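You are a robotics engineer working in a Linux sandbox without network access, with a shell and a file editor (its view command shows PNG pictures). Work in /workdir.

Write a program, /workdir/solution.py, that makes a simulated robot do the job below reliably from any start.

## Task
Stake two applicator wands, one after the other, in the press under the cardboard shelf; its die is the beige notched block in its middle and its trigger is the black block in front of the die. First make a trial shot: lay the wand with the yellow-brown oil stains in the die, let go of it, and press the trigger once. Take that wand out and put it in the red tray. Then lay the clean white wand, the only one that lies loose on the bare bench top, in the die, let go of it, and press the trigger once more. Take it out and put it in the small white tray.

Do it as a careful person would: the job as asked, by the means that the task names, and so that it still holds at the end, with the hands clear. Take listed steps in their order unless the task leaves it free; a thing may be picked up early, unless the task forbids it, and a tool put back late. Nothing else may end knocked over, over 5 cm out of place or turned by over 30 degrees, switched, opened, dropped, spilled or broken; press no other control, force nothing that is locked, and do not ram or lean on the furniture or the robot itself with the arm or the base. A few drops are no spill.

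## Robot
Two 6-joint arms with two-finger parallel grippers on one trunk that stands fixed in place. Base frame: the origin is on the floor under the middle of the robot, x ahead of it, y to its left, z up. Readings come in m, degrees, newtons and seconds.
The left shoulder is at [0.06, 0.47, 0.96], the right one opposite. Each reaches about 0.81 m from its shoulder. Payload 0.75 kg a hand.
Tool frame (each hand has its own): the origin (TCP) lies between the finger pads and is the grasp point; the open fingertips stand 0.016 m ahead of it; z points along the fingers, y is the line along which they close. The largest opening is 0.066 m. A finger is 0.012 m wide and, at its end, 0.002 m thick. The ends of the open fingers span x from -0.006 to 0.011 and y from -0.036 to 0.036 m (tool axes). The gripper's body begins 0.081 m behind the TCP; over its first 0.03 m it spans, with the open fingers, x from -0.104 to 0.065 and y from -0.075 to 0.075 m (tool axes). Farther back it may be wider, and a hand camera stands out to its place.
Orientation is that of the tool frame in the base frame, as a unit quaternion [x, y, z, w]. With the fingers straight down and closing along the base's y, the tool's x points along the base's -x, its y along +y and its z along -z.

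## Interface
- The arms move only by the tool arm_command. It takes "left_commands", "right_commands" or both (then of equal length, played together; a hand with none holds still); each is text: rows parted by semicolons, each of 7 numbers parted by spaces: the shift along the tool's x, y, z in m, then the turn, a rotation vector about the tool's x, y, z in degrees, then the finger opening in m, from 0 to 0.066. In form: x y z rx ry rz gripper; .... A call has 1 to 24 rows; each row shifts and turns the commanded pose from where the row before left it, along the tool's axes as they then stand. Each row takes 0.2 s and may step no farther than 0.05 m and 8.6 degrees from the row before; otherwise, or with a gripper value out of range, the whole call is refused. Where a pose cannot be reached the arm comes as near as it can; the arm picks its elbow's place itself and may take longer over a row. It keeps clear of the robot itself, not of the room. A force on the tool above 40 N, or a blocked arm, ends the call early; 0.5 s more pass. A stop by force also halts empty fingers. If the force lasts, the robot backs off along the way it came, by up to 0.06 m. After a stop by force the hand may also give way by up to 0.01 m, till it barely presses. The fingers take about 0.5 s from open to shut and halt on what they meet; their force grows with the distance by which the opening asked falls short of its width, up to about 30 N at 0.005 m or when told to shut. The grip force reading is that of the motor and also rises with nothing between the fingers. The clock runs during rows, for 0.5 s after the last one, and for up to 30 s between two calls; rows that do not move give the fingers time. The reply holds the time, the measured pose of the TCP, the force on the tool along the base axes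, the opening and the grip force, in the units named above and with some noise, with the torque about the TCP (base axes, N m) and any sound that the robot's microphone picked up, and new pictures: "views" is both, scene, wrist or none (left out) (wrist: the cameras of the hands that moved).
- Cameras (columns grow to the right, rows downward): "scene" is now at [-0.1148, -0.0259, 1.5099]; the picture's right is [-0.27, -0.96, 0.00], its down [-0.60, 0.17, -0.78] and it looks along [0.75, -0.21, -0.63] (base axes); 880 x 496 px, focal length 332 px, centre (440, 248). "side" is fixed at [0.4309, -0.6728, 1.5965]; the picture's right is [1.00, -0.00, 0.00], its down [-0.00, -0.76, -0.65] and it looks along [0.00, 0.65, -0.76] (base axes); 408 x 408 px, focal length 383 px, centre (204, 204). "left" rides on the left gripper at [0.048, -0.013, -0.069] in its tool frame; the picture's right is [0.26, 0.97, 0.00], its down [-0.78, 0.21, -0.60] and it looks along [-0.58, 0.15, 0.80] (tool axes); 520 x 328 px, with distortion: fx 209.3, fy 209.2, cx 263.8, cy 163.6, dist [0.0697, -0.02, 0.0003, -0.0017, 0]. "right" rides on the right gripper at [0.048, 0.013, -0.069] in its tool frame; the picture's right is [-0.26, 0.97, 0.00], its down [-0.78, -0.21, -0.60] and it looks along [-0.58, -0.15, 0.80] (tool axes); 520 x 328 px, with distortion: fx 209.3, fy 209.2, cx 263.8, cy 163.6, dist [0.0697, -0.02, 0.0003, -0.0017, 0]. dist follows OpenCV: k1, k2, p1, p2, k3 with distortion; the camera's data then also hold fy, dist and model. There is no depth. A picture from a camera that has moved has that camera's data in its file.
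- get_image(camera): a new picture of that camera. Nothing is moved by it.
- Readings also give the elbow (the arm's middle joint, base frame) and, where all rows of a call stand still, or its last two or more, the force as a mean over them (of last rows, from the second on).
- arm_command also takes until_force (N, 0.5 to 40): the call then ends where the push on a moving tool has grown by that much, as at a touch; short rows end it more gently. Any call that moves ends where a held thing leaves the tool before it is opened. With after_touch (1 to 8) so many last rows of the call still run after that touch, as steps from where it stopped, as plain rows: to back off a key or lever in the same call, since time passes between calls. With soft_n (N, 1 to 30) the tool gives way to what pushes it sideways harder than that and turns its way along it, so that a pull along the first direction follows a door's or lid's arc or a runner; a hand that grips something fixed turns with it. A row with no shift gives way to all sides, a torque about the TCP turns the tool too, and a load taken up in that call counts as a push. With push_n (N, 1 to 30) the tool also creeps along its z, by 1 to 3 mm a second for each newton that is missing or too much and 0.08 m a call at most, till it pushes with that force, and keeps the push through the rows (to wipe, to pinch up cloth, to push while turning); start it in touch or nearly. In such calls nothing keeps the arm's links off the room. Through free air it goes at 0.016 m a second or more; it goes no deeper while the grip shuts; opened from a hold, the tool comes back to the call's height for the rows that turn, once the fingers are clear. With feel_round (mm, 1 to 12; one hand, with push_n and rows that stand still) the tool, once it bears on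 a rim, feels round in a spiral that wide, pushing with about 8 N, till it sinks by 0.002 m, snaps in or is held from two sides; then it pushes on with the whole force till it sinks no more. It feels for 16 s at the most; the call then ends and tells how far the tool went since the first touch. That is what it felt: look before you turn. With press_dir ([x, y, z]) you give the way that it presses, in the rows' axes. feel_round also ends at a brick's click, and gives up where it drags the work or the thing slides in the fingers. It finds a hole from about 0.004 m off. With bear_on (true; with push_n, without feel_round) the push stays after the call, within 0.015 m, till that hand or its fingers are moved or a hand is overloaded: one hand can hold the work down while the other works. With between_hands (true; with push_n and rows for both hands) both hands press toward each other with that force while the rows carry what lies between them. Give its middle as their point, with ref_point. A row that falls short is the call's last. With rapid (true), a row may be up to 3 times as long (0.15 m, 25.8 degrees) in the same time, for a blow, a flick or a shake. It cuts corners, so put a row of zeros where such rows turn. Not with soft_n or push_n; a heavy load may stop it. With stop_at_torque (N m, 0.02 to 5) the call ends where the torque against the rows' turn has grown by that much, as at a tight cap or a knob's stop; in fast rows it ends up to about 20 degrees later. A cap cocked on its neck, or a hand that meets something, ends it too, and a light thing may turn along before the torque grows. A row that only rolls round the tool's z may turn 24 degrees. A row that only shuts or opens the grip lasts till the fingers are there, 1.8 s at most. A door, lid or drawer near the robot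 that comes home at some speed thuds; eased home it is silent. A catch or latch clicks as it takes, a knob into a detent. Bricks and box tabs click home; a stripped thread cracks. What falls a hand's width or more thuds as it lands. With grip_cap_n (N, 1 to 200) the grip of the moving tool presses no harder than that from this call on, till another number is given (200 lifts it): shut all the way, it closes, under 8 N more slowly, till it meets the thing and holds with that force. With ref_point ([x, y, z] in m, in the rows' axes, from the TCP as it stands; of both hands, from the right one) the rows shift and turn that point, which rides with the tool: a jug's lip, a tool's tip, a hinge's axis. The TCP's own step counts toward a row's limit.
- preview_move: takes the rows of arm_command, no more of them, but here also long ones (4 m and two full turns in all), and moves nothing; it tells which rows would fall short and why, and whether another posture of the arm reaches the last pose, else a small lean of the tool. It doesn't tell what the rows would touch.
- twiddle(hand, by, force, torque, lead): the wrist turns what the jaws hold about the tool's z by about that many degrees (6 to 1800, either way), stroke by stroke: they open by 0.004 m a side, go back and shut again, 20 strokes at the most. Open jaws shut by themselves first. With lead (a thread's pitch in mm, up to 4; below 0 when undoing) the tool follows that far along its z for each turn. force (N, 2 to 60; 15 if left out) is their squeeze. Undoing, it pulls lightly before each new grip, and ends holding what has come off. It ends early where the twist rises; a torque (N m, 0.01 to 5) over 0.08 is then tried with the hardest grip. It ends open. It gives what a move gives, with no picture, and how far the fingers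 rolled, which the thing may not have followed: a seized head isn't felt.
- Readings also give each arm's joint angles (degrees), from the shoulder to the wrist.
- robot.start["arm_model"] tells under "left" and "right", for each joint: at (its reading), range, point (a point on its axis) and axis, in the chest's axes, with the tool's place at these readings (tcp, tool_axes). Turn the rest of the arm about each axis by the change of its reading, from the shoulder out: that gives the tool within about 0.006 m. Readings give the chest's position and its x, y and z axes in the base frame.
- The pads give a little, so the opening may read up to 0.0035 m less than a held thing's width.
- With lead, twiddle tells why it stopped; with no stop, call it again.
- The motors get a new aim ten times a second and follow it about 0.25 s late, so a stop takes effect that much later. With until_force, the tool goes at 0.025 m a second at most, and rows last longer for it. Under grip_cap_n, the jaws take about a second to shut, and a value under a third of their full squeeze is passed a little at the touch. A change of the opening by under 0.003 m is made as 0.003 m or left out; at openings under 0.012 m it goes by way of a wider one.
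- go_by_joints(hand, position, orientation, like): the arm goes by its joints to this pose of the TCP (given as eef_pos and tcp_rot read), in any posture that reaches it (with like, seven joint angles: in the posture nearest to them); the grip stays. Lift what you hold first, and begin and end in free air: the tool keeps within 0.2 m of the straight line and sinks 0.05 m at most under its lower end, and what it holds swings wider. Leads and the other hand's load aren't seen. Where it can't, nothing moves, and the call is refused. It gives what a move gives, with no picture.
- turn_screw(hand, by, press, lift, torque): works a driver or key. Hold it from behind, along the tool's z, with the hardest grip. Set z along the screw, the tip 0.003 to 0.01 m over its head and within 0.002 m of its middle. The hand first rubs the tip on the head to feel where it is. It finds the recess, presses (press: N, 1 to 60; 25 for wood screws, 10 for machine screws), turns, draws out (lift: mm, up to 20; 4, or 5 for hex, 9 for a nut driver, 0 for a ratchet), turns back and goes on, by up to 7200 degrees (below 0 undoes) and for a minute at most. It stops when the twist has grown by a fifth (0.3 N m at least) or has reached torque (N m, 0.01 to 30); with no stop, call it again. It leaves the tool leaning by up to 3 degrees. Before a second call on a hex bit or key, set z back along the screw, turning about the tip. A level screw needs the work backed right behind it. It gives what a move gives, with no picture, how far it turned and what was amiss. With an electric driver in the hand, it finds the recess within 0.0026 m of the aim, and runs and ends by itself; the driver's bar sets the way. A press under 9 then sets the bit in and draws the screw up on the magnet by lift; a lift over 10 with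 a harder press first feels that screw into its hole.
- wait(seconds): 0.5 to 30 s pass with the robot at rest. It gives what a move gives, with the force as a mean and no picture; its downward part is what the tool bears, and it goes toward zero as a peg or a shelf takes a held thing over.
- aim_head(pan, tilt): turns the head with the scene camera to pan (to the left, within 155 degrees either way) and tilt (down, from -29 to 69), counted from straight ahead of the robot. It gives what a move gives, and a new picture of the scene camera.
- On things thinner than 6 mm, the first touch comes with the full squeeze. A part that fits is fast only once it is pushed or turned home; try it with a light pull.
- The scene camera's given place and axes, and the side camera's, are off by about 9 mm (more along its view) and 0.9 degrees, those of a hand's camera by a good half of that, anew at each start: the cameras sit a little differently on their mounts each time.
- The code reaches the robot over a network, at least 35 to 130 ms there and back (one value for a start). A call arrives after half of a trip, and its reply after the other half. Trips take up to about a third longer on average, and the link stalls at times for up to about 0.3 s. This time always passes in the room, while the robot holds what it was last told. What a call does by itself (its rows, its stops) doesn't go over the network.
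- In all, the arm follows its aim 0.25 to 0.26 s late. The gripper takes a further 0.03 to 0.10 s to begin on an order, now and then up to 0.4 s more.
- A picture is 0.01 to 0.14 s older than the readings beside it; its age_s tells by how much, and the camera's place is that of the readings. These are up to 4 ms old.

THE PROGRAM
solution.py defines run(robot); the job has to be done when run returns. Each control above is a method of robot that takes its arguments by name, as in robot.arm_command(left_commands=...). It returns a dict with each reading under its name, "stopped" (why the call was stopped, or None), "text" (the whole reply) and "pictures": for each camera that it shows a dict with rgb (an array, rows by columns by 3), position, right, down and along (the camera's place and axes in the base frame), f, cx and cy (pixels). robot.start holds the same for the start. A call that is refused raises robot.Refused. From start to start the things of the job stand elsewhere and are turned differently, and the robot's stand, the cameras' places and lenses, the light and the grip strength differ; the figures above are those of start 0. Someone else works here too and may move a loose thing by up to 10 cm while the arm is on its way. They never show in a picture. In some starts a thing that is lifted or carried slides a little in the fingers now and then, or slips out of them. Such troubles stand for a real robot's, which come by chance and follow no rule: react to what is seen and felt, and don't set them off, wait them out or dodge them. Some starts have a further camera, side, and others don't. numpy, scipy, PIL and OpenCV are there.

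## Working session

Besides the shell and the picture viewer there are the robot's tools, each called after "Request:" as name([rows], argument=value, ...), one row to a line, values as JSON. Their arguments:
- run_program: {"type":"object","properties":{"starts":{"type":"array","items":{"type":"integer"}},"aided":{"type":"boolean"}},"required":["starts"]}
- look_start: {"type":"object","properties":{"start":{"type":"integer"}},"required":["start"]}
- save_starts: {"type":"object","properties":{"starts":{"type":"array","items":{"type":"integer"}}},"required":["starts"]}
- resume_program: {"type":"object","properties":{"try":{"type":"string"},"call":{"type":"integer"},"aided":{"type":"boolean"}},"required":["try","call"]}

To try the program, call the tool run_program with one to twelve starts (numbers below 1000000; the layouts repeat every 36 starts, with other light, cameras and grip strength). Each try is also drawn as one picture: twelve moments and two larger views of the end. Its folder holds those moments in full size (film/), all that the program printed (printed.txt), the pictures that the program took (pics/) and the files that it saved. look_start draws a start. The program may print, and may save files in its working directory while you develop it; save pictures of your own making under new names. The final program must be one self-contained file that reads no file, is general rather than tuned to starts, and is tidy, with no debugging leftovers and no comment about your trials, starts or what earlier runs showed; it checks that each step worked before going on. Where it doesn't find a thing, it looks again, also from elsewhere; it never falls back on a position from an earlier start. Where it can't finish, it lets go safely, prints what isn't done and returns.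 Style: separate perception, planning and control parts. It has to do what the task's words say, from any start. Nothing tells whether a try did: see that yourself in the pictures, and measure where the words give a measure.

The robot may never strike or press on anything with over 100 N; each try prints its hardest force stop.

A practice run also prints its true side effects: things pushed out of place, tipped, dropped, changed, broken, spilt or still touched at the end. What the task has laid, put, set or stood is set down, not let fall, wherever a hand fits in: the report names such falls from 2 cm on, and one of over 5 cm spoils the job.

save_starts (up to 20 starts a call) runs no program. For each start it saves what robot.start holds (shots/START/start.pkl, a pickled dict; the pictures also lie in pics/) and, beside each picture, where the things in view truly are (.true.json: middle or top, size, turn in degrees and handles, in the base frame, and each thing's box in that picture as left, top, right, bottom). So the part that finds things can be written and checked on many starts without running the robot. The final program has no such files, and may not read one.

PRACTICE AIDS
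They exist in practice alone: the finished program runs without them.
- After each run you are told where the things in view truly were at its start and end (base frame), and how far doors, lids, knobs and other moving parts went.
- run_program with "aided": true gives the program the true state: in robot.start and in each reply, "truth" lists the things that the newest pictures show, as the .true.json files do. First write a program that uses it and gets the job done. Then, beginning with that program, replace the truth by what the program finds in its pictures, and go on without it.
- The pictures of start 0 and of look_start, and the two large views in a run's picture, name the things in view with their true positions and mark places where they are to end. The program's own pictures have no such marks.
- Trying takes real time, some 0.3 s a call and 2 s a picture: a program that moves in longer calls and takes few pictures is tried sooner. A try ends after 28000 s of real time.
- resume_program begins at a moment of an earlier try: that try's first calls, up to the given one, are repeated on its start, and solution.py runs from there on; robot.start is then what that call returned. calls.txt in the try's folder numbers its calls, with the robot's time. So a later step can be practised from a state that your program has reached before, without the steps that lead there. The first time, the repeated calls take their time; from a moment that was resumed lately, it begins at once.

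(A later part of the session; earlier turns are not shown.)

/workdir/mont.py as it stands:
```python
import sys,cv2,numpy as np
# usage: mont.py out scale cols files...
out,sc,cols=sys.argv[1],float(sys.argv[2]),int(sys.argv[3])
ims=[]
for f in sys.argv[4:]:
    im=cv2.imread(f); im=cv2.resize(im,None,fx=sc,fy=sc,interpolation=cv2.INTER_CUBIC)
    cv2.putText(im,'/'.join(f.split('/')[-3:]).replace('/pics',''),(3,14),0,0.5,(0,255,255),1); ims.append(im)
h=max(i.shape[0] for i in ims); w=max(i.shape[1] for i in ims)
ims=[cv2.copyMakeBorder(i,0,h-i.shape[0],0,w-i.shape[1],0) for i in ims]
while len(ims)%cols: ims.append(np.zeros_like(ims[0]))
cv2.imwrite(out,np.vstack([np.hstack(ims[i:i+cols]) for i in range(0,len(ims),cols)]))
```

View /workdir/tmp/m.png

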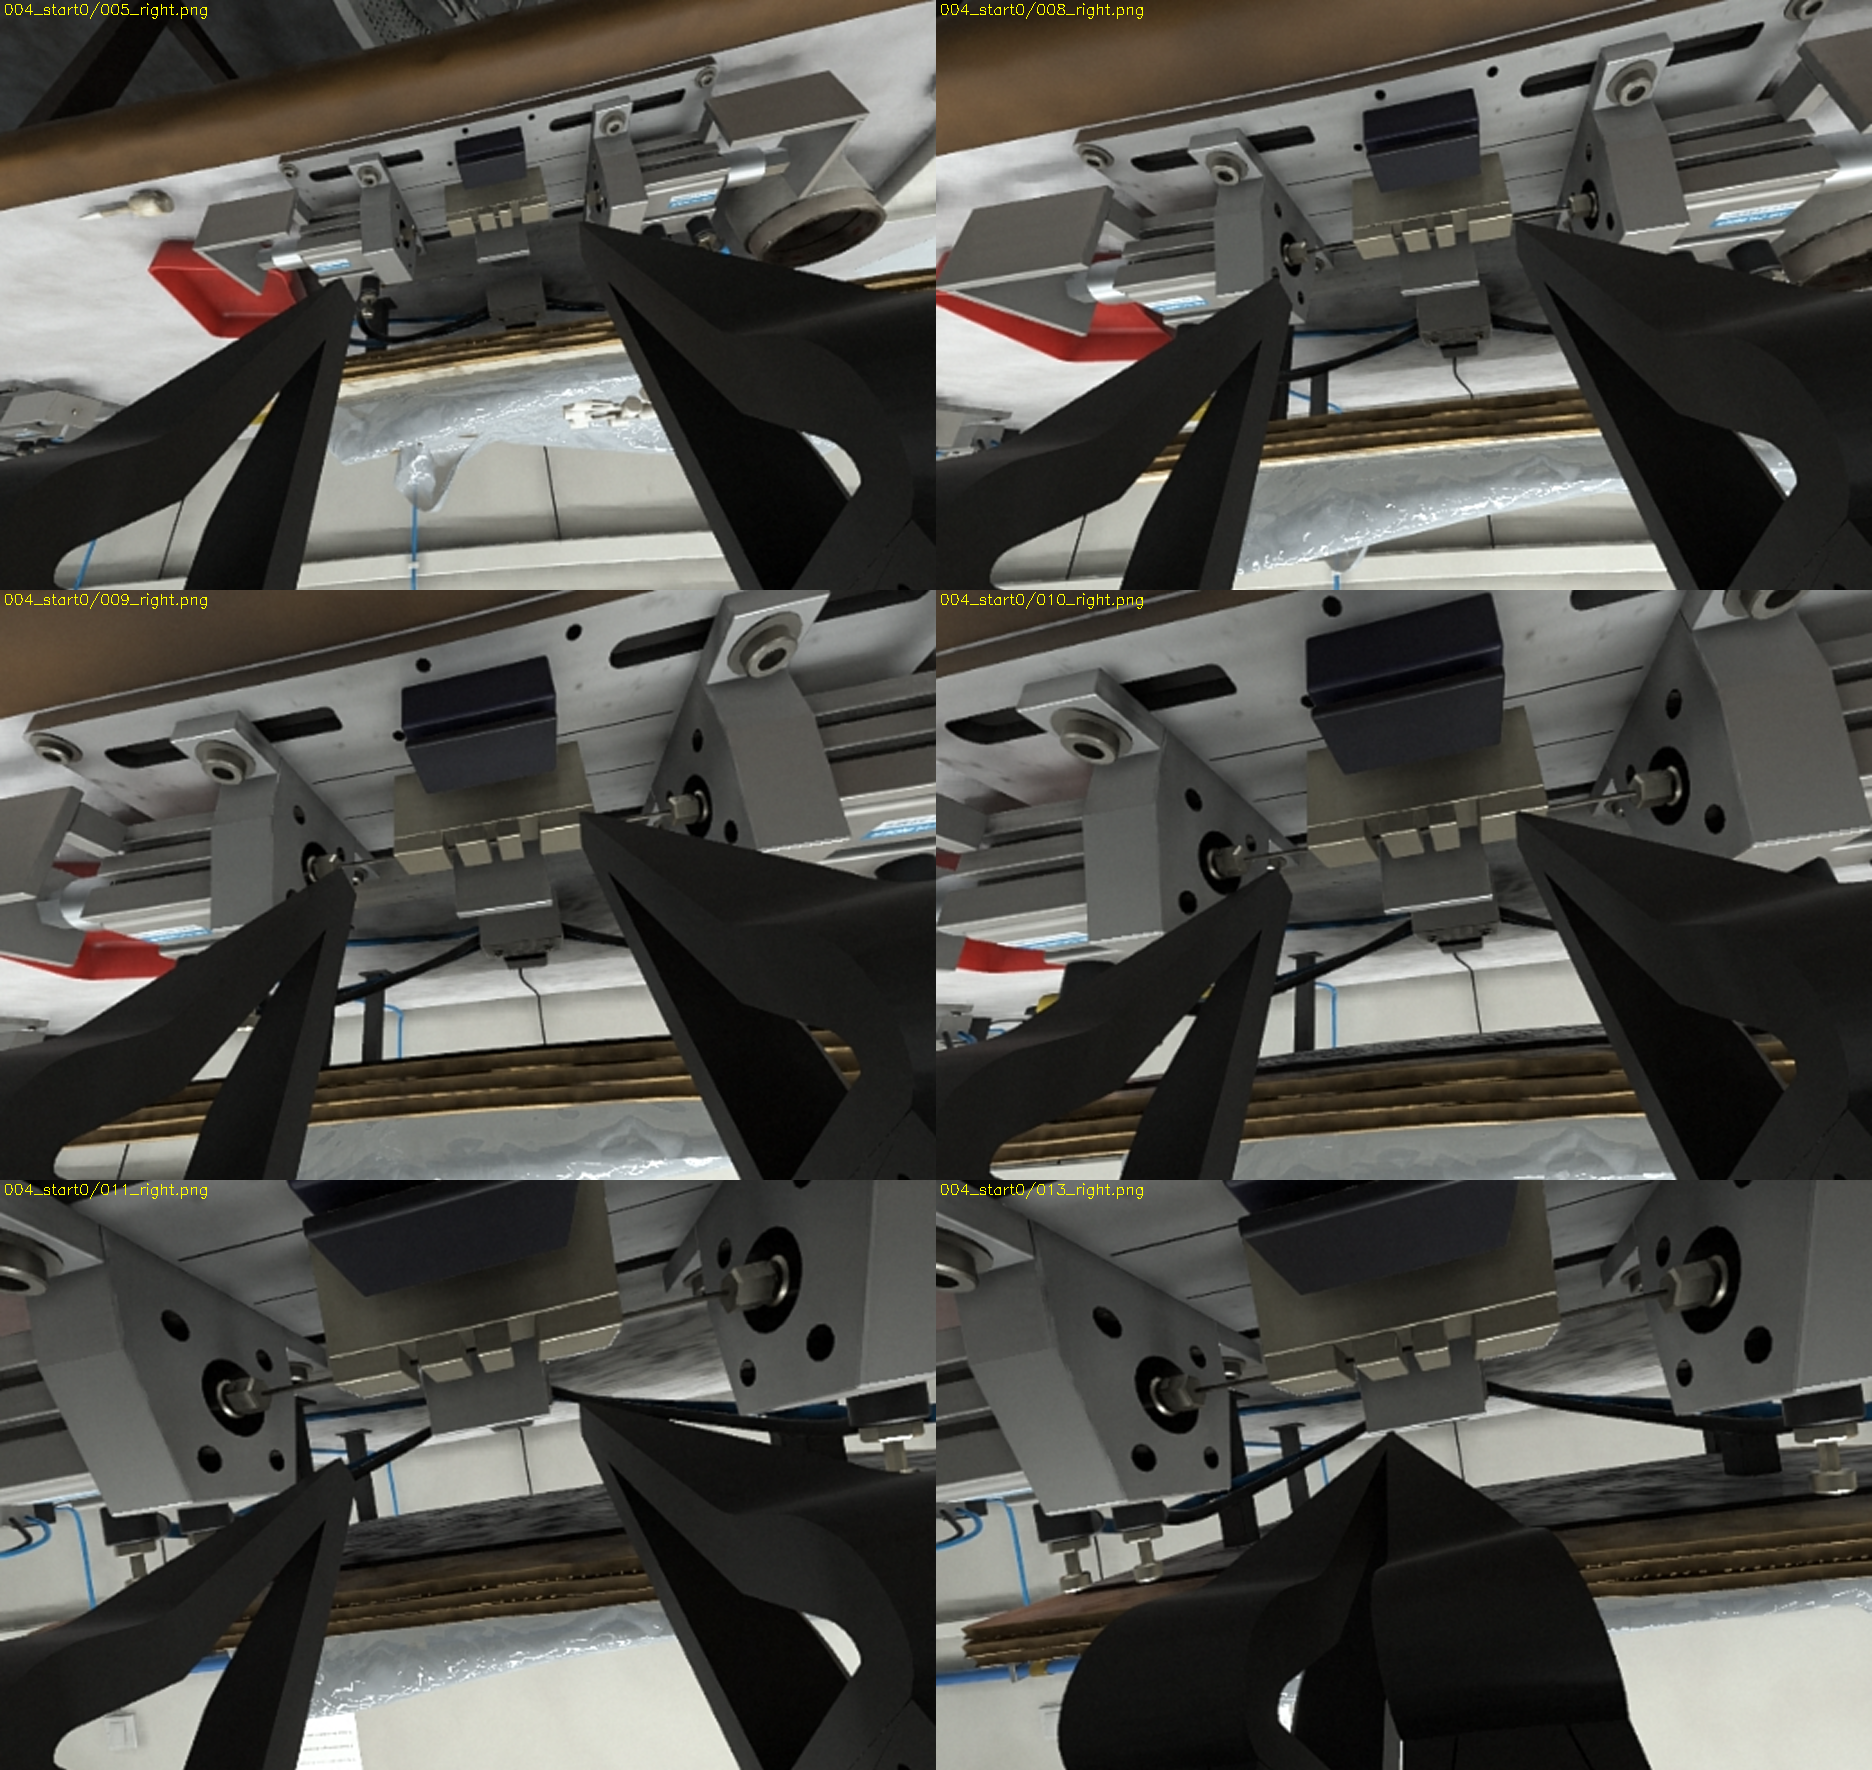

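```bash
cd /workdir; python3 - <<'E'
import cv2,numpy as np
P='runs/004_start0/pics/'
def crop(f,x0,y0,w,h,s): return cv2.resize(cv2.imread(P+f)[y0:y0+h,x0:x0+w],None,fx=s,fy=s,interpolation=cv2.INTER_CUBIC)
def gam(a): return (255*(a/255.)**0.6).astype(np.uint8)
a=gam(crop('011_right.png',150,0,230,150,4)); b=gam(crop('010_right.png',160,20,230,150,4))
c=gam(crop('014_right.png',130,20,307,200,3))[:,:920]; d=crop('018_right.png',100,60,307,200,3)[:,:920]
cv2.imwrite('tmp/m.png',np.vstack([np.hstack([a,b]),np.hstack([c,d])]))
E
```

```text
(no output)
```

View /workdir/tmp/m.png

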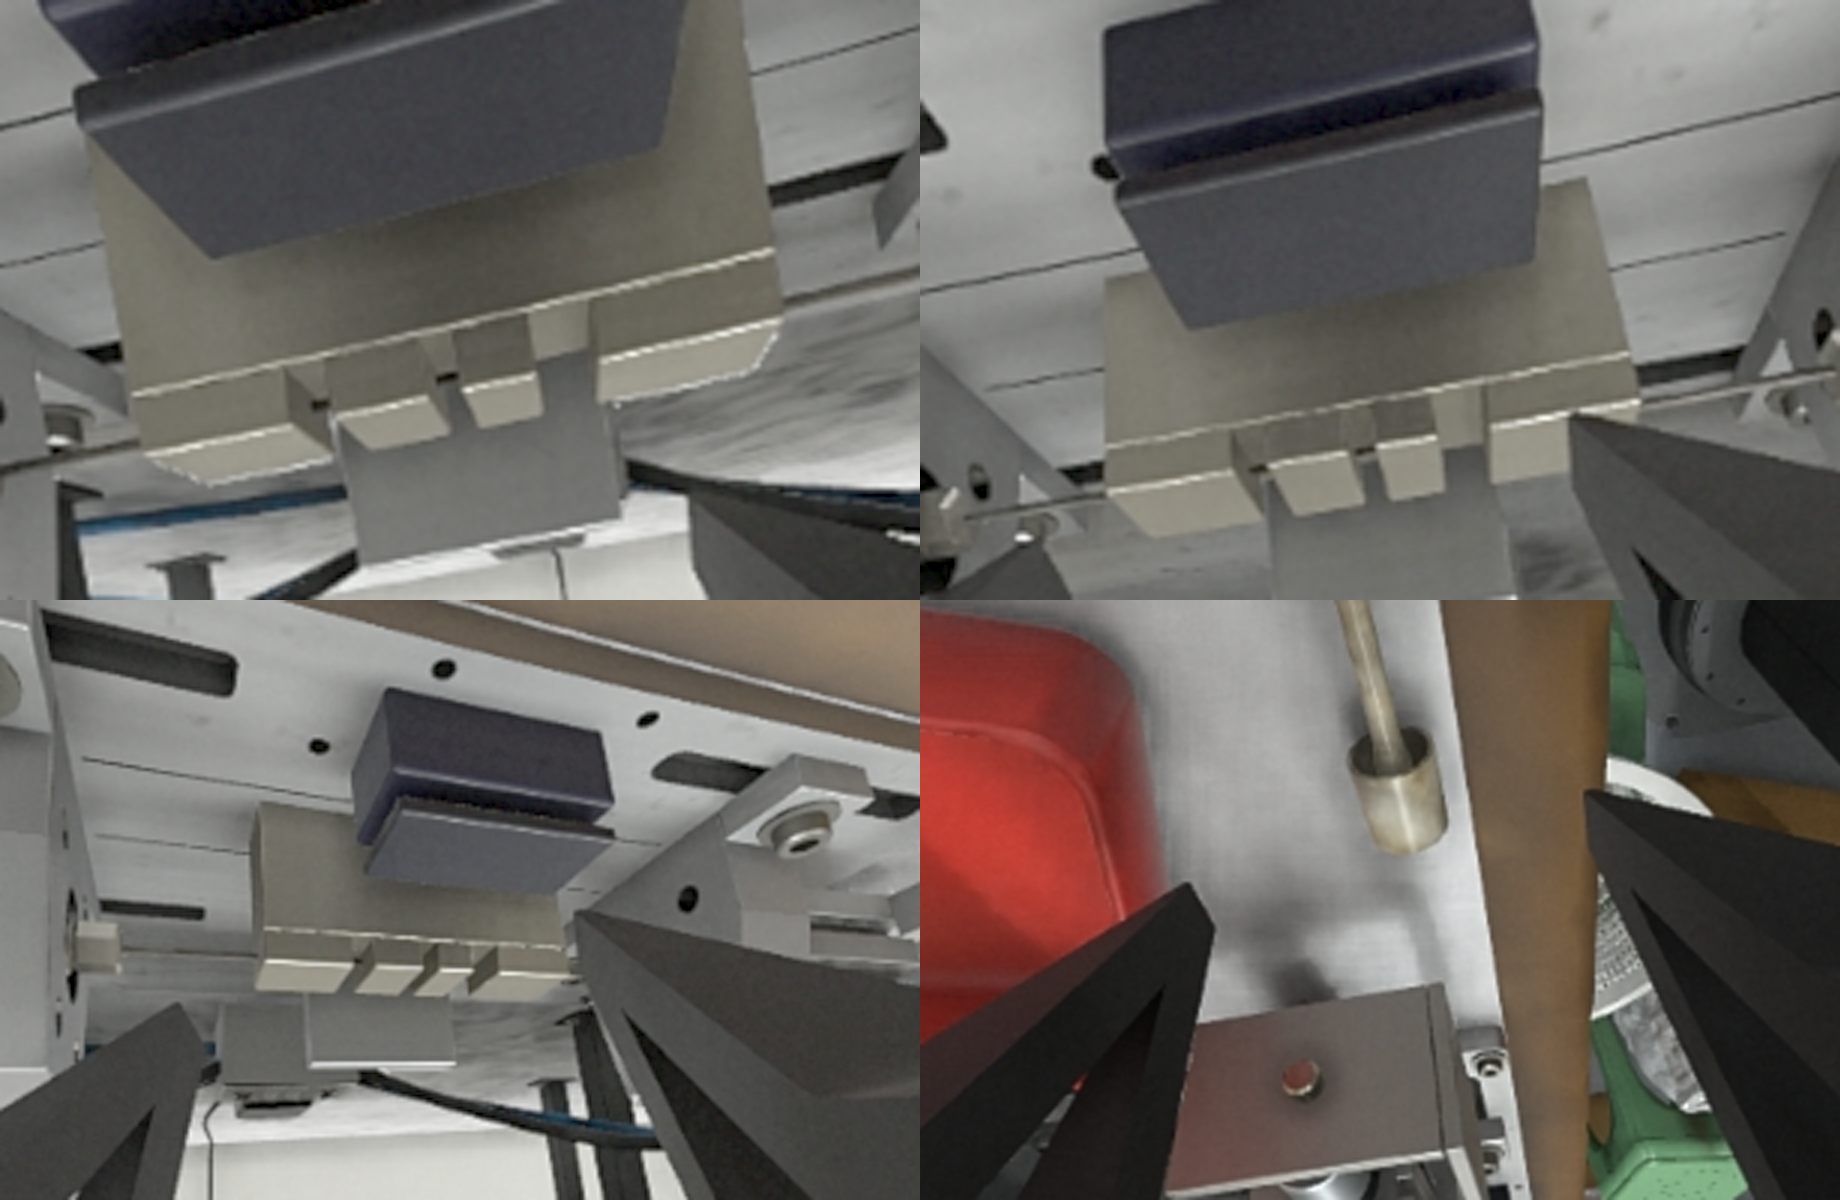

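```bash
cd /workdir; cat > lib0.py <<'E'
import numpy as np, cv2, pickle
from scipy.spatial.transform import Rotation as Rot
np.set_printoptions(precision=4, suppress=True, linewidth=160)

def att(yaw, pitch=0., roll=0.):
    """camera side toward yaw; fingers lean toward yaw by pitch; roll about that heading (positive: fingers point to its left)"""
    return Rot.from_euler('ZXY',[yaw,roll,-pitch],degrees=True).as_matrix()@np.diag([1.,-1.,-1.])
LOG=[]
def dump():
    pickle.dump(LOG,open('log.pkl','wb'))
class Arm:
    def __init__(s,robot,side):
        s.robot=robot; s.side=side; s.last=robot.start; s.grip=0.066
        s.cp,s.cR=s.pose(); s.a=np.array([-180. if side=='right' else 180.,0,0])
    def pose(s):
        return np.array(s.last[s.side+'_eef_pos']),Rot.from_quat(s.last[s.side+'_tcp_rot']).as_matrix()
    def send(s,poses,tag='',**kw):
        for i in range(0,len(poses),24):
            rows=[]
            for p,R in poses[i:i+24]:
                rows.append(list(s.cR.T@(p-s.cp))+list(np.degrees(Rot.from_matrix(s.cR.T@R).as_rotvec()))+[s.grip])
                s.cp,s.cR=p,R
            txt='; '.join(' '.join('%.6f'%v for v in r) for r in rows)
            k=dict(kw)
            if i+24<len(poses): k.pop('views',None)
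            s.last=s.robot.arm_command(**{s.side+'_commands':txt},**k)
            LOG.append(dict(side=s.side,tag=tag,cp=s.cp,cR=s.cR,r=s.last))
            if s.last['stopped']: print('STOP',s.last['stopped']); break
        return s.last
    def go(s,p=None,a=None,grip=None,step=0.04,hold=0,quiet=True,**kw):
        if grip is not None: s.grip=grip
        p=s.cp.copy() if p is None else np.array(p,float)
        a=s.a if a is None else np.array(a,float)
        n=int(max(1,np.ceil(np.linalg.norm(p-s.cp)/step),np.ceil(np.linalg.norm(a-s.a)/7)))
        poses=[(s.cp+(p-s.cp)*k/n,att(*(s.a+(a-s.a)*k/n))) for k in range(1,n+1)]
        r=s.send(poses+poses[-1:]*hold,**kw); s.a=a
        q,Q=s.pose()
        if not quiet: print(s.side,'t=%.1f'%r['time'],'goal',p,a,'err',((q-p)*1000).round(1),'rot',np.degrees(Rot.from_matrix(Q@s.cR.T).as_rotvec()).round(1),'F',r[s.side+'_contact_force'],'J',r[s.side+'_joint angles'])
        return r
def truth(r,name):
    for t in r['truth']:
        if t['name']==name: return t
E
cat > body.py <<'E'
def run(robot):
    r=Arm(robot,'right'); l=Arm(robot,'left')
    die=np.array(truth(robot.start,'middle press die')['top'])
    o=die-[0.485,-0.043,0.787]
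    V=dict(views='wrist',hold=2,quiet=False)
    l.go([0.33,0.36,1.05])
    r.go([0.36,-0.15,1.0],(0,20,0))
    print(robot.preview_move(right_commands='0 0 0.01 0 0 0 0.066')['text'])
    r.go(o+[0.46,-0.055,0.92],(0,30,5),**V)
    r.go(o+[0.47,-0.055,0.86],(0,25,10),**V)
    r.go(o+[0.47,-0.043,0.83],(0,25,10),**V)
    r.go(o+[0.49,-0.043,0.84],(0,25,10),**V)
    r.go(o+[0.49,-0.043,0.84],(0,45,0),**V)
    r.go(o+[0.46,-0.043,0.85],(0,60,0),**V)
    r.go(o+[0.47,-0.06,0.86],(0,40,30),**V)
    r.go(o+[0.47,-0.06,0.87],(35,45,0),**V)
    r.go(o+[0.47,-0.16,0.90],(0,40,0),**V)
    r.go(o+[0.47,-0.24,0.90],(0,40,0),**V)
    r.go(o+[0.42,-0.34,0.92],(0,40,0),**V)
    r.go(o+[0.44,-0.30,0.86],(50,50,0),**V)
    r.go([0.36,-0.30,1.0],(0,20,0))
    l.go([0.36,0.2,1.0],(0,20,0))
    l.go(o+[0.46,-0.04,0.92],(0,35,-10),**V)
    l.go(o+[0.47,-0.043,0.84],(0,30,-20),**V)
    l.go(o+[0.47,-0.03,0.87],(-35,45,0),**V)
    l.go(o+[0.47,0.10,0.90],(0,40,0),**V)
    l.go(o+[0.44,0.28,0.92],(0,40,0),**V)
    l.go(o+[0.48,0.28,0.85],(0,40,0),**V)
    # side views of the right gripper from the left camera
    l.go([0.36,0.25,1.0],(0,20,0))
    r.go([0.36,-0.06,0.98],(0,0,0),grip=0.02)
    l.go([0.36,0.12,1.0],(-90,100,0),grip=0.066,**V)
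    r.go(None,(-90,0,0),grip=0.02)
    l.go(**V)
    robot.aim_head(pan=0,tilt=48)
    dump()
E
cat lib0.py body.py > solution.py
```

```text
(no output)
```

Request:
run_program(starts=[0], aided=true)

```text
start 0: the program ran to its end; ended at 62 s after 31 calls; force stops 0; side effects: none; picture: runs/005_start0/film.png
truly, at the start (base frame, m): oil-stained wand middle [0.465, -0.347, 0.759], turned 0.0 degrees; middle press die top [0.485, -0.043, 0.787], turned -90.0 degrees; middle press trigger middle [0.474, -0.055, 0.785], slid to -0.0 (shut 0.0, open 0.003); reject tray middle [0.594, -0.346, 0.767], turned 159.0 degrees; applicator wand middle [0.495, 0.266, 0.759], turned -71.0 degrees; weighing tray middle [0.6, 0.335, 0.76], turned 0.0 degrees; flocked tip middle [0.461, 0.255, 0.759], turned -71.0 degrees; staking pin middle [0.511, -0.122, 0.796], slid to -0.0 (shut 0.0, open 0.006); masking tape roll middle [0.604, 0.208, 0.803], turned -20.0 degrees; wand stem middle [0.696, 0.119, 0.905], turned 128.0 degrees; wide tape roll middle [0.603, 0.206, 0.772], turned -70.0 degrees; wand stem middle [0.708, 0.069, 0.905], turned 118.0 degrees; square bottle cap middle [0.485, 0.377, 0.763], turned -42.0 degrees; wand stem middle [0.694, 0.095, 0.905], turned -72.0 degrees; wand stem middle [0.696, 0.002, 0.905], turned 146.0 degrees; wand stem middle [0.721, 0.001, 0.905], turned 178.0 degrees
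truly, at the end (base frame, m): oil-stained wand middle [0.465, -0.347, 0.759], turned 0.0 degrees; middle press die top [0.485, -0.043, 0.787], turned -90.0 degrees; middle press trigger middle [0.474, -0.055, 0.785], slid to -0.0 (shut 0.0, open 0.003); reject tray middle [0.594, -0.346, 0.767], turned 159.0 degrees; applicator wand middle [0.495, 0.266, 0.759], turned -71.0 degrees; weighing tray middle [0.6, 0.335, 0.76], turned 0.0 degrees; staking pin middle [0.511, -0.122, 0.796], slid to -0.0 (shut 0.0, open 0.006); staking pin middle [0.511, 0.011, 0.796], slid to -0.0 (shut 0.0, open 0.006); masking tape roll middle [0.604, 0.208, 0.803], turned -20.0 degrees; wand stem middle [0.696, 0.002, 0.905], turned 146.0 degrees; wand stem middle [0.696, 0.119, 0.905], turned 128.0 degrees; wide tape roll middle [0.603, 0.206, 0.772], turned -70.0 degrees; wand stem middle [0.708, 0.069, 0.905], turned 118.0 degrees; wand stem middle [0.694, 0.095, 0.905], turned -72.0 degrees; wand stem middle [0.721, 0.001, 0.905], turned 178.0 degrees; square bottle cap middle [0.485, 0.377, 0.763], turned -42.0 degrees
truly, parts that move: middle press trigger slides from 0 (shut) to 3 (open) mm: -0 at the start, -0 to -0 on the way, -0 at the end; staking pin slides from 0 (shut) to 6 (open) mm: -0 at the start, -0 to -0 on the way, -0 at the end; fan head turns from 0 (shut) to 45 (open) degrees: -0 at the start, -0 to -0 on the way, -0 at the end; fan rotor turns from 0 (shut) to 360 (open) degrees: 0 at the start, 0 to 0 on the way, 0 at the end; middle press air lever turns from 90 (shut) to 0 (open) degrees: 0 at the start, 0 to 0 on the way, 0 at the end
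.3] F [2.0, -0.3, 4.0] J [55.8, 44.8, 0.0, 73.7, -53.6, 46.2, -90.2]
right t=17.2 goal [ 0.46  -0.043  0.85 ] [ 0. 60.  0.] err [  1.3  -1.2 -12.6] rot [-1.1  1.1 -0.2] F [9.0, 13.4, -7.3] J [61.7, 45.0, 0.0, 84.3, -78.9, 50.9, -63.6]
right t=19.5 goal [ 0.47 -0.06  0.86] [ 0. 40. 30.] err [ -0.9   0.2 -13.9] rot [-0.9  1.1 -0.1] F [9.1, 13.0, -8.7] J [49.9, 33.0, 0.0, 98.1, -76.3, 14.5, -49.0]
right t=21.9 goal [ 0.47 -0.06  0.87] [35. 45.  0.] err [ -2.1  -0.7 -16.1] rot [-1.1  1.1 -0.4] F [7.8, 10.4, -6.7] J [48.4, 31.6, 0.0, 96.7, -47.2, 13.1, -123.8]
right t=24.1 goal [ 0.47 -0.16  0.9 ] [ 0. 40.  0.] err [ -0.7   1.7 -11.1] rot [-0.8  1.1  0.5] F [7.6, 9.6, -7.5] J [47.8, 23.3, 0.0, 100.7, -48.8, 38.6, -98.4]
right t=25.5 goal [ 0.47 -0.24  0.9 ] [ 0. 40.  0.] err [-2.   2.6 -8.3] rot [-0.1  1.1 -0.3] F [9.4, 10.4, -4.5] J [39.6, 14.5, 0.0, 114.4, -53.0, 30.3, -98.3]
right t=27.1 goal [ 0.42 -0.34  0.92] [ 0. 40.  0.] err [-1.2  1.7 -3.8] rot [ 0.   0.7 -0.1] F [10.6, 8.7, -3.8] J [29.5, -4.3, 0.0, 134.2, -52.3, 23.1, -106.3]
right t=28.7 goal [ 0.44 -0.3   0.86] [50. 50.  0.] err [-10.2 -21.6  43.7] rot [ -2.8   5.2 -31. ] F [-0.8, 2.2, 0.9] J [23.2, -1.8, 0.0, 137.6, -89.0, 2.5, -87.6]
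left t=38.2 goal [ 0.46 -0.04  0.92] [  0.  35. -10.] err [0.6 1.4 4.8] rot [ 0.1 -0.1 -0.1] F [-13.8, 24.4, -2.3] J [59.2, 47.3, 0.0, 49.2, -29.2, 59.6, -108.2]
left t=39.8 goal [ 0.47  -0.043  0.84 ] [  0.  30. -20.] err [-1.1 -3.5  8. ] rot [-0.3 -0.3 -0.2] F [2.1, -3.3, 5.5] J [56.0, 49.7, 0.0, 59.6, -23.0, 39.7, -105.0]
left t=42.2 goal [ 0.47 -0.03  0.87] [-35.  45.   0.] err [ -2.8   0.8 -20.7] rot [1.6 1.1 0.5] F [11.6, -18.4, -5.9] J [55.2, 43.6, 0.0, 74.4, -36.1, 25.1, -131.7]
left t=44.4 goal [0.47 0.1  0.9 ] [ 0. 40.  0.] err [ -1.4  -1.4 -14.9] rot [ 0.8  0.8 -0.6] F [11.2, -15.3, -6.2] J [52.8, 31.0, 0.0, 88.3, -45.8, 44.8, -99.2]
left t=46.4 goal [0.44 0.28 0.92] [ 0. 40.  0.] err [-0.4 -1.6 -8.1] rot [0.3 0.8 0.2] F [9.9, -10.0, -4.2] J [37.2, 4.7, 0.0, 123.9, -52.8, 29.0, -100.5]
left t=48.0 goal [0.48 0.28 0.85] [ 0. 40.  0.] err [-2.1 -0.2  2.8] rot [-0.2  0.  -0.2] F [-10.8, 5.7, 5.7] J [33.2, 17.2, 0.0, 120.9, -72.7, 21.4, -82.0]
left t=56.4 goal [0.36 0.12 1.  ] [-90. 100.   0.] err [-1.4 -0.9  3.2] rot [-0.3 -0.3 -0. ] F [-9.3, 3.8, 5.0] J [27.3, 22.1, 0.0, 123.7, -61.7, -84.0, -150.1]
left t=60.8 goal [0.36 0.12 1.  ] [-90. 100.   0.] err [-0.7 -1.1  3.5] rot [-0.3 -0.4 -0.1] F [-6.4, 3.0, 3.8] J [27.3, 22.2, 0.0, 123.6, -61.7, -84.0, -150.1]
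```

```bash
cd /workdir; head -8 runs/005_start0/printed.txt | cut -c1-400; ls runs/005_start0 runs/005_start0/pics | grep -v json | tr '\n' ' '; python3 mont.py tmp/m.png 1.2 3 $(ls runs/005_start0/pics/*right.png | sed -n 2,13p)
```

```text
every row is in reach
right t=10.0 goal [ 0.46  -0.055  0.92 ] [ 0. 30.  5.] err [-3.7  0.2  1.3] rot [0.1 0.4 0.2] F [-10.9, -14.6, -0.1] J [53.4, 32.4, 0.0, 74.4, -25.8, 53.7, -113.6]
right t=11.4 goal [ 0.47  -0.055  0.86 ] [ 0. 25. 10.] err [-0.2  3.6  8.1] rot [ 0.7 -0.3  0.1] F [1.6, 3.9, 5.6] J [49.9, 37.0, 0.0, 76.2, -18.3, 43.9, -117.3]
right t=12.6 goal [ 0.47  -0.043  0.83 ] [ 0. 25. 10.] err [-1.3 -1.8  2.3] rot [ 0.   0.4 -0.1] F [-11.9, -14.3, 4.0] J [50.5, 41.4, 0.0, 75.3, -19.5, 41.7, -115.0]
right t=13.8 goal [ 0.49  -0.043  0.84 ] [ 0. 25. 10.] err [-2.3  1.6  2.5] rot [0.4 0.  0.2] F [-13.6, -16.1, 1.0] J [49.0, 43.1, 0.0, 70.1, -17.6, 44.1, -118.6]
right t=15.6 goal [ 0.49  -0.043  0.84 ] [ 0. 45.  0.] err [2.5 1.9 6.5] rot [ 0.7 -0.  -0.3] F [2.0, -0.3, 4.0] J [55.8, 44.8, 0.0, 73.7, -53.6, 46.2, -90.2]
right t=17.2 goal [ 0.46  -0.043  0.85 ] [ 0. 60.  0.] err [  1.3  -1.2 -12.6] rot [-1.1  1.1 -0.2] F [9.0, 13.4, -7.3] J [61.7, 45.0, 0.0, 84.3, -78.9, 50.9, -63.6]
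right t=19.5 goal [ 0.47 -0.06  0.86] [ 0. 40. 30.] err [ -0.9   0.2 -13.9] rot [-0.9  1.1 -0.1] F [9.1, 13.0, -8.7] J [49.9, 33.0, 0.0, 98.1, -76.3, 14.5, -49.0]
runs/005_start0: calls.txt film film.png log.pkl pics printed.txt solution.py  runs/005_start0/pics: 000_left.png 000_right.png 000_scene.png 000_side.png 006_right.png 007_right.png 008_right.png 010_right.png 011_right.png 012_right.png 013_right.png 015_right.png 016_right.png 017_right.png 019_right.png 020_right.png 025_left.png 026_left.png 027_left.png 029_left.png 030_left.png 031_left.png 035_left.png 038_left.png 039_scene.png 
```

View /workdir/tmp/m.png

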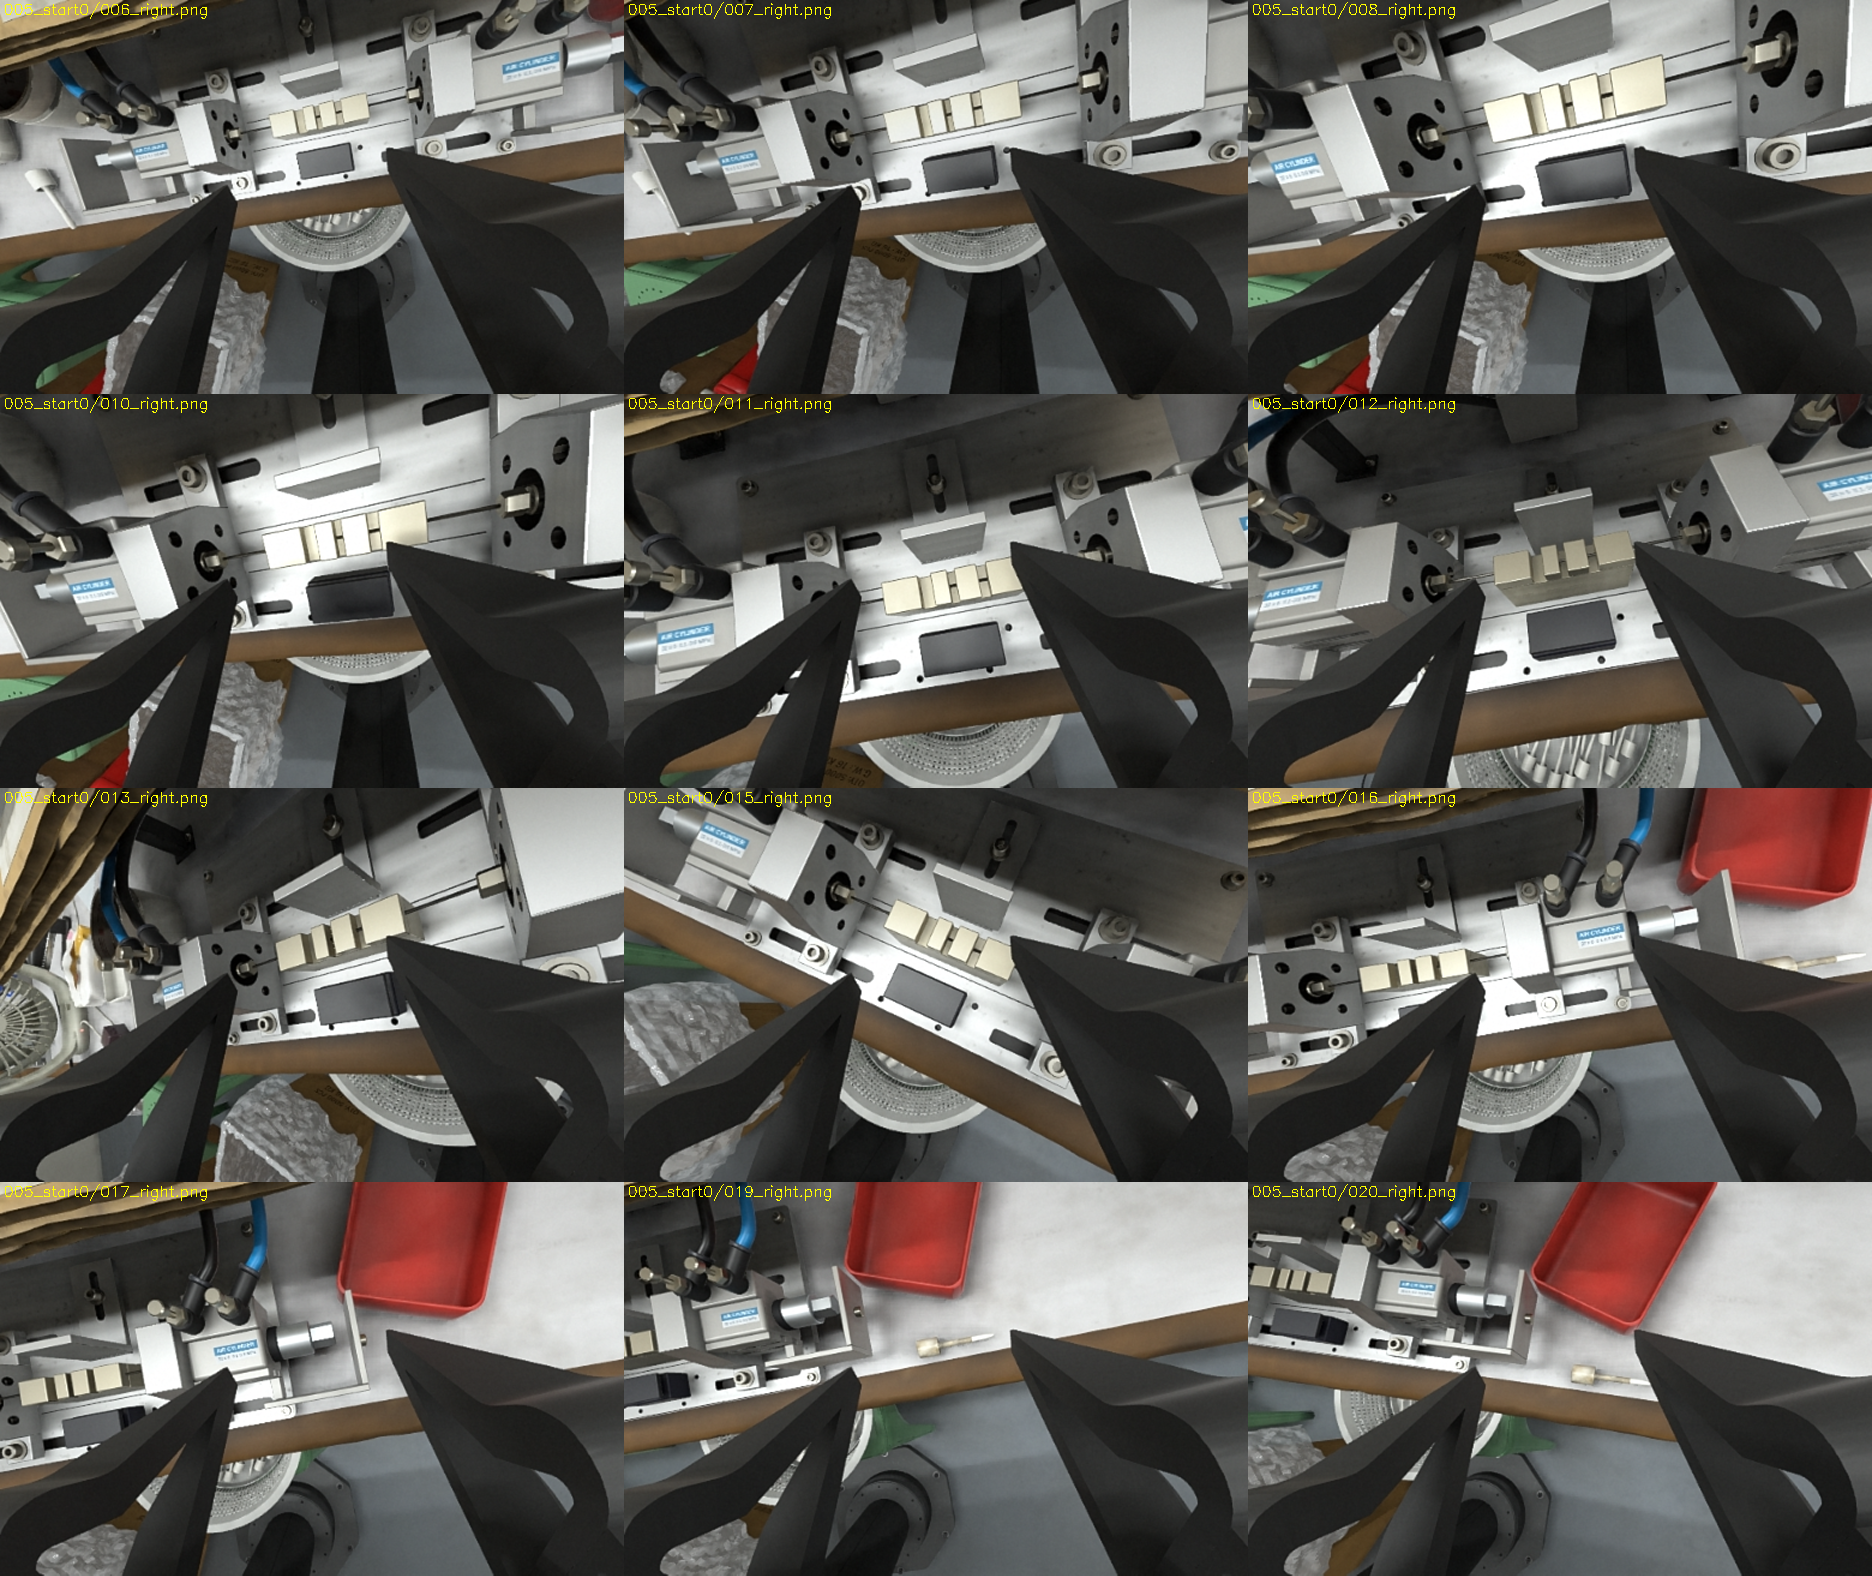

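```bash
cd /workdir; python3 mont.py tmp/m.png 1.2 3 $(ls runs/005_start0/pics/*left.png | sed -n 2,13p)
```

```text
(no output)
```

View /workdir/tmp/m.png

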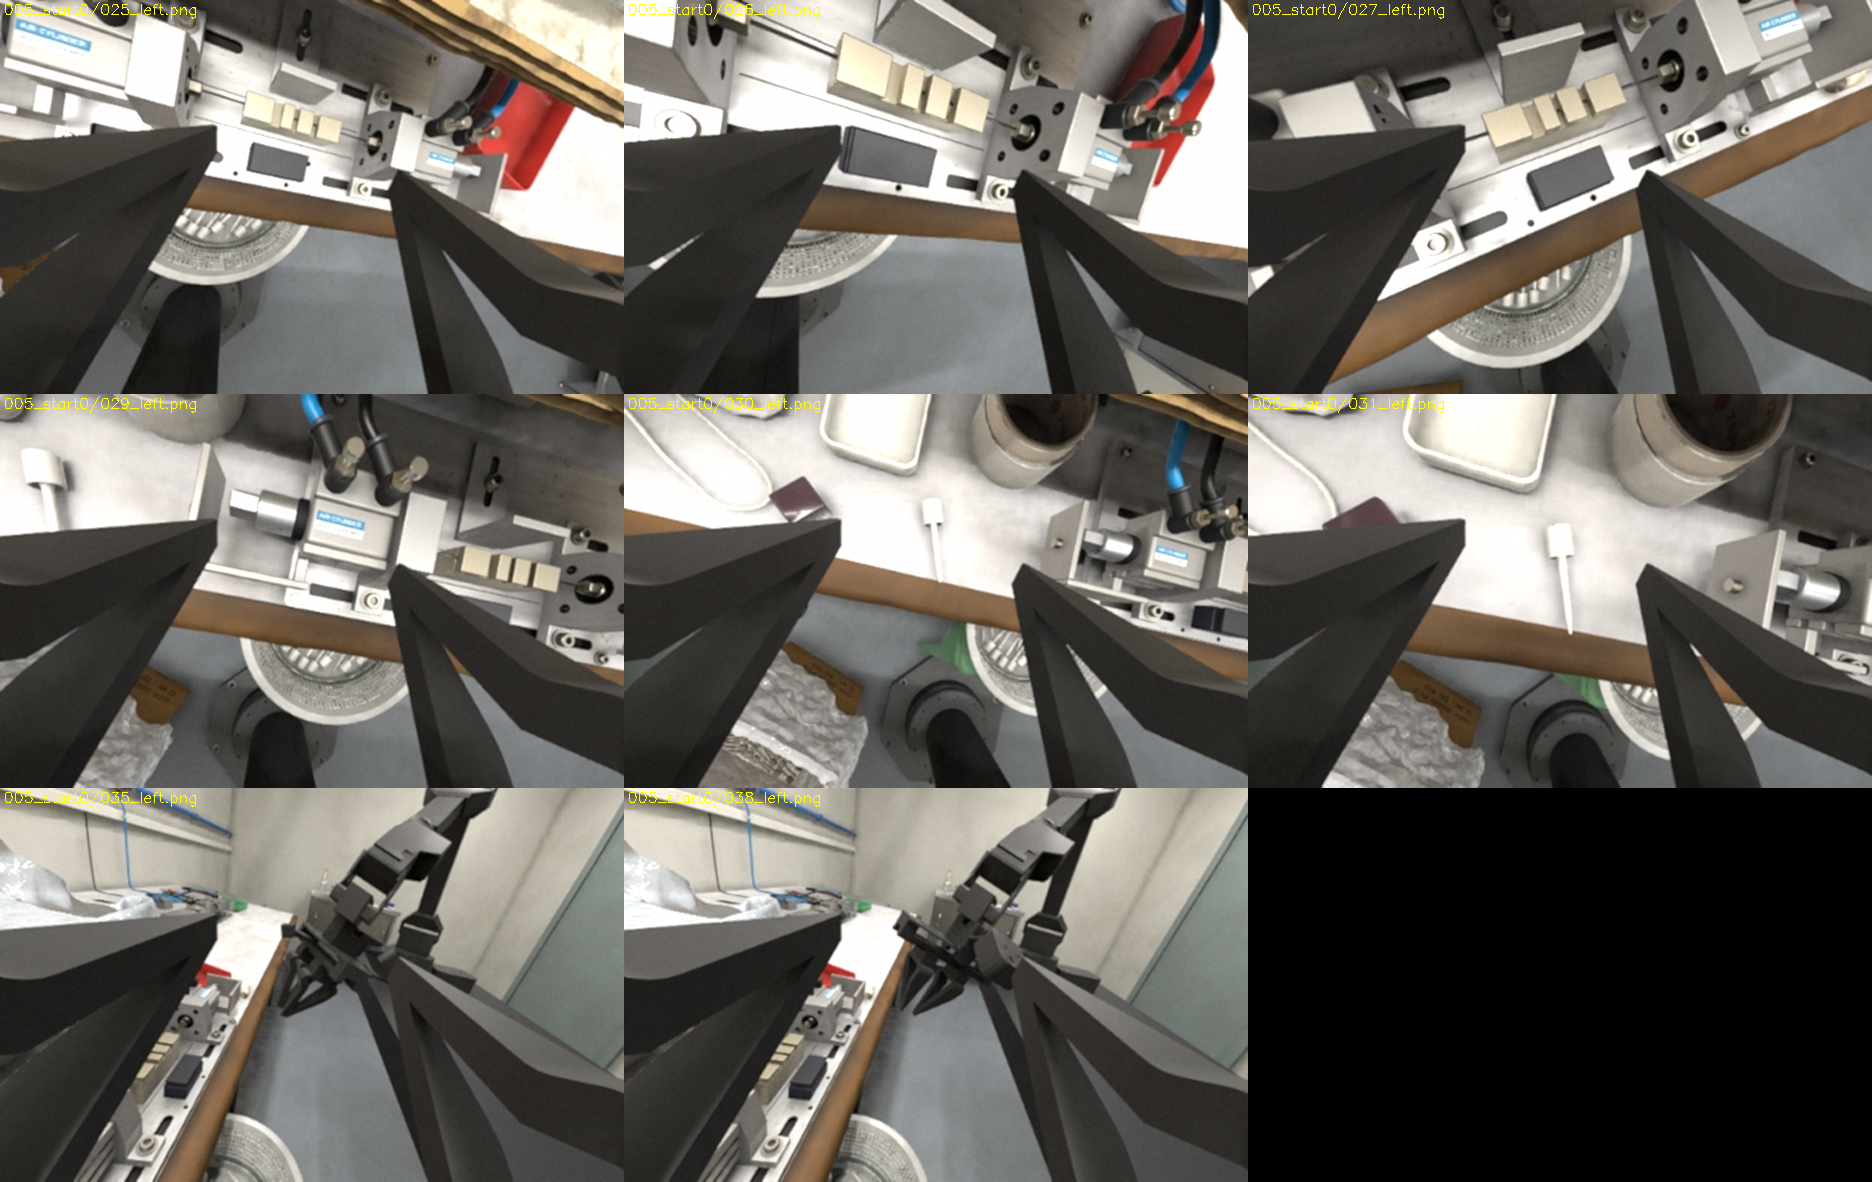

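```bash
cd /workdir; cat > crop.py <<'E'
import cv2,numpy as np
def crop(f,x0,y0,w,h,s,g=1.0,im=None):
    im=cv2.imread(f) if im is None else im
    a=cv2.resize(im[y0:y0+h,x0:x0+w],None,fx=s,fy=s,interpolation=cv2.INTER_CUBIC)
    return (255*(a/255.)**g).astype(np.uint8)
E
python3 - <<'E'
from crop import *
P='runs/005_start0/pics/'
a=crop(P+'008_right.png',180,0,185,180,5); b=crop(P+'012_right.png',170,60,185,180,5,0.8)
cv2.imwrite('tmp/m.png',np.hstack([a,b]))
import pickle
L=pickle.load(open('runs/005_start0/log.pkl','rb'))
for i,e in enumerate(L):
    s=e['side']; r=e['r']
    if 14<i<19 or i>24: print(i,s,e['cp'].round(3),r[s+'_eef_pos'],r[s+'_joint angles'],r['stopped'],[l for l in r['text'].split('\n') if not l.startswith(('left_','right_','chest','head','time'))])
E
```

```text
15 right [ 0.36 -0.3   1.  ] [0.4296, -0.3221, 0.9033] [23.3, -1.8, 0.0, 137.6, -87.7, 2.9, -88.4] None ["right hand out of reach, approached as far as the arm can: row 1 (row 1: the arm can't take that pose from this posture; short by 0.016 m and 6.0 degrees)", "right joints allow a turn about the tool's z of: [290.0, -90.0]"]
16 left [0.358 0.212 1.004] [0.3596, 0.2124, 1.0015] [48.7, 2.0, 0.0, 100.8, -17.2, 69.6, -111.8] None ["left joints allow a turn about the tool's z of: [60.0, -280.0]"]
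17 left [0.36 0.2  1.  ] [0.3621, 0.2004, 0.9938] [49.2, 2.0, 0.0, 102.6, -17.0, 64.0, -124.4] None ["left joints allow a turn about the tool's z of: [50.0, -300.0]"]
18 left [ 0.46 -0.04  0.92] [0.4606, -0.0386, 0.9248] [59.2, 47.3, 0.0, 49.2, -29.2, 59.6, -108.2] None ["left joints allow a turn about the tool's z of: [60.0, -280.0]"]
25 right [ 0.36 -0.06  0.98] [0.3594, -0.0937, 0.8826] [57.7, 20.1, 0.0, 101.3, -22.7, 41.8, -126.2] None ["right joints allow a turn about the tool's z of: [300.0, -50.0]"]
26 left [0.36 0.12 1.  ] [0.3586, 0.1191, 1.0032] [27.3, 22.1, 0.0, 123.7, -61.7, -84.0, -150.1] None ["left joints allow a turn about the tool's z of: [20.0, -320.0]"]
27 right [ 0.36 -0.06  0.98] [0.3592, -0.0929, 0.8821] [57.6, 20.4, 0.0, 100.8, -21.9, 42.3, -37.1] None ["right joints allow a turn about the tool's z of: [210.0, -130.0]"]
28 left [0.36 0.12 1.  ] [0.3593, 0.1189, 1.0035] [27.3, 22.2, 0.0, 123.6, -61.7, -84.0, -150.1] None ["left joints allow a turn about the tool's z of: [20.0, -320.0]"]
```

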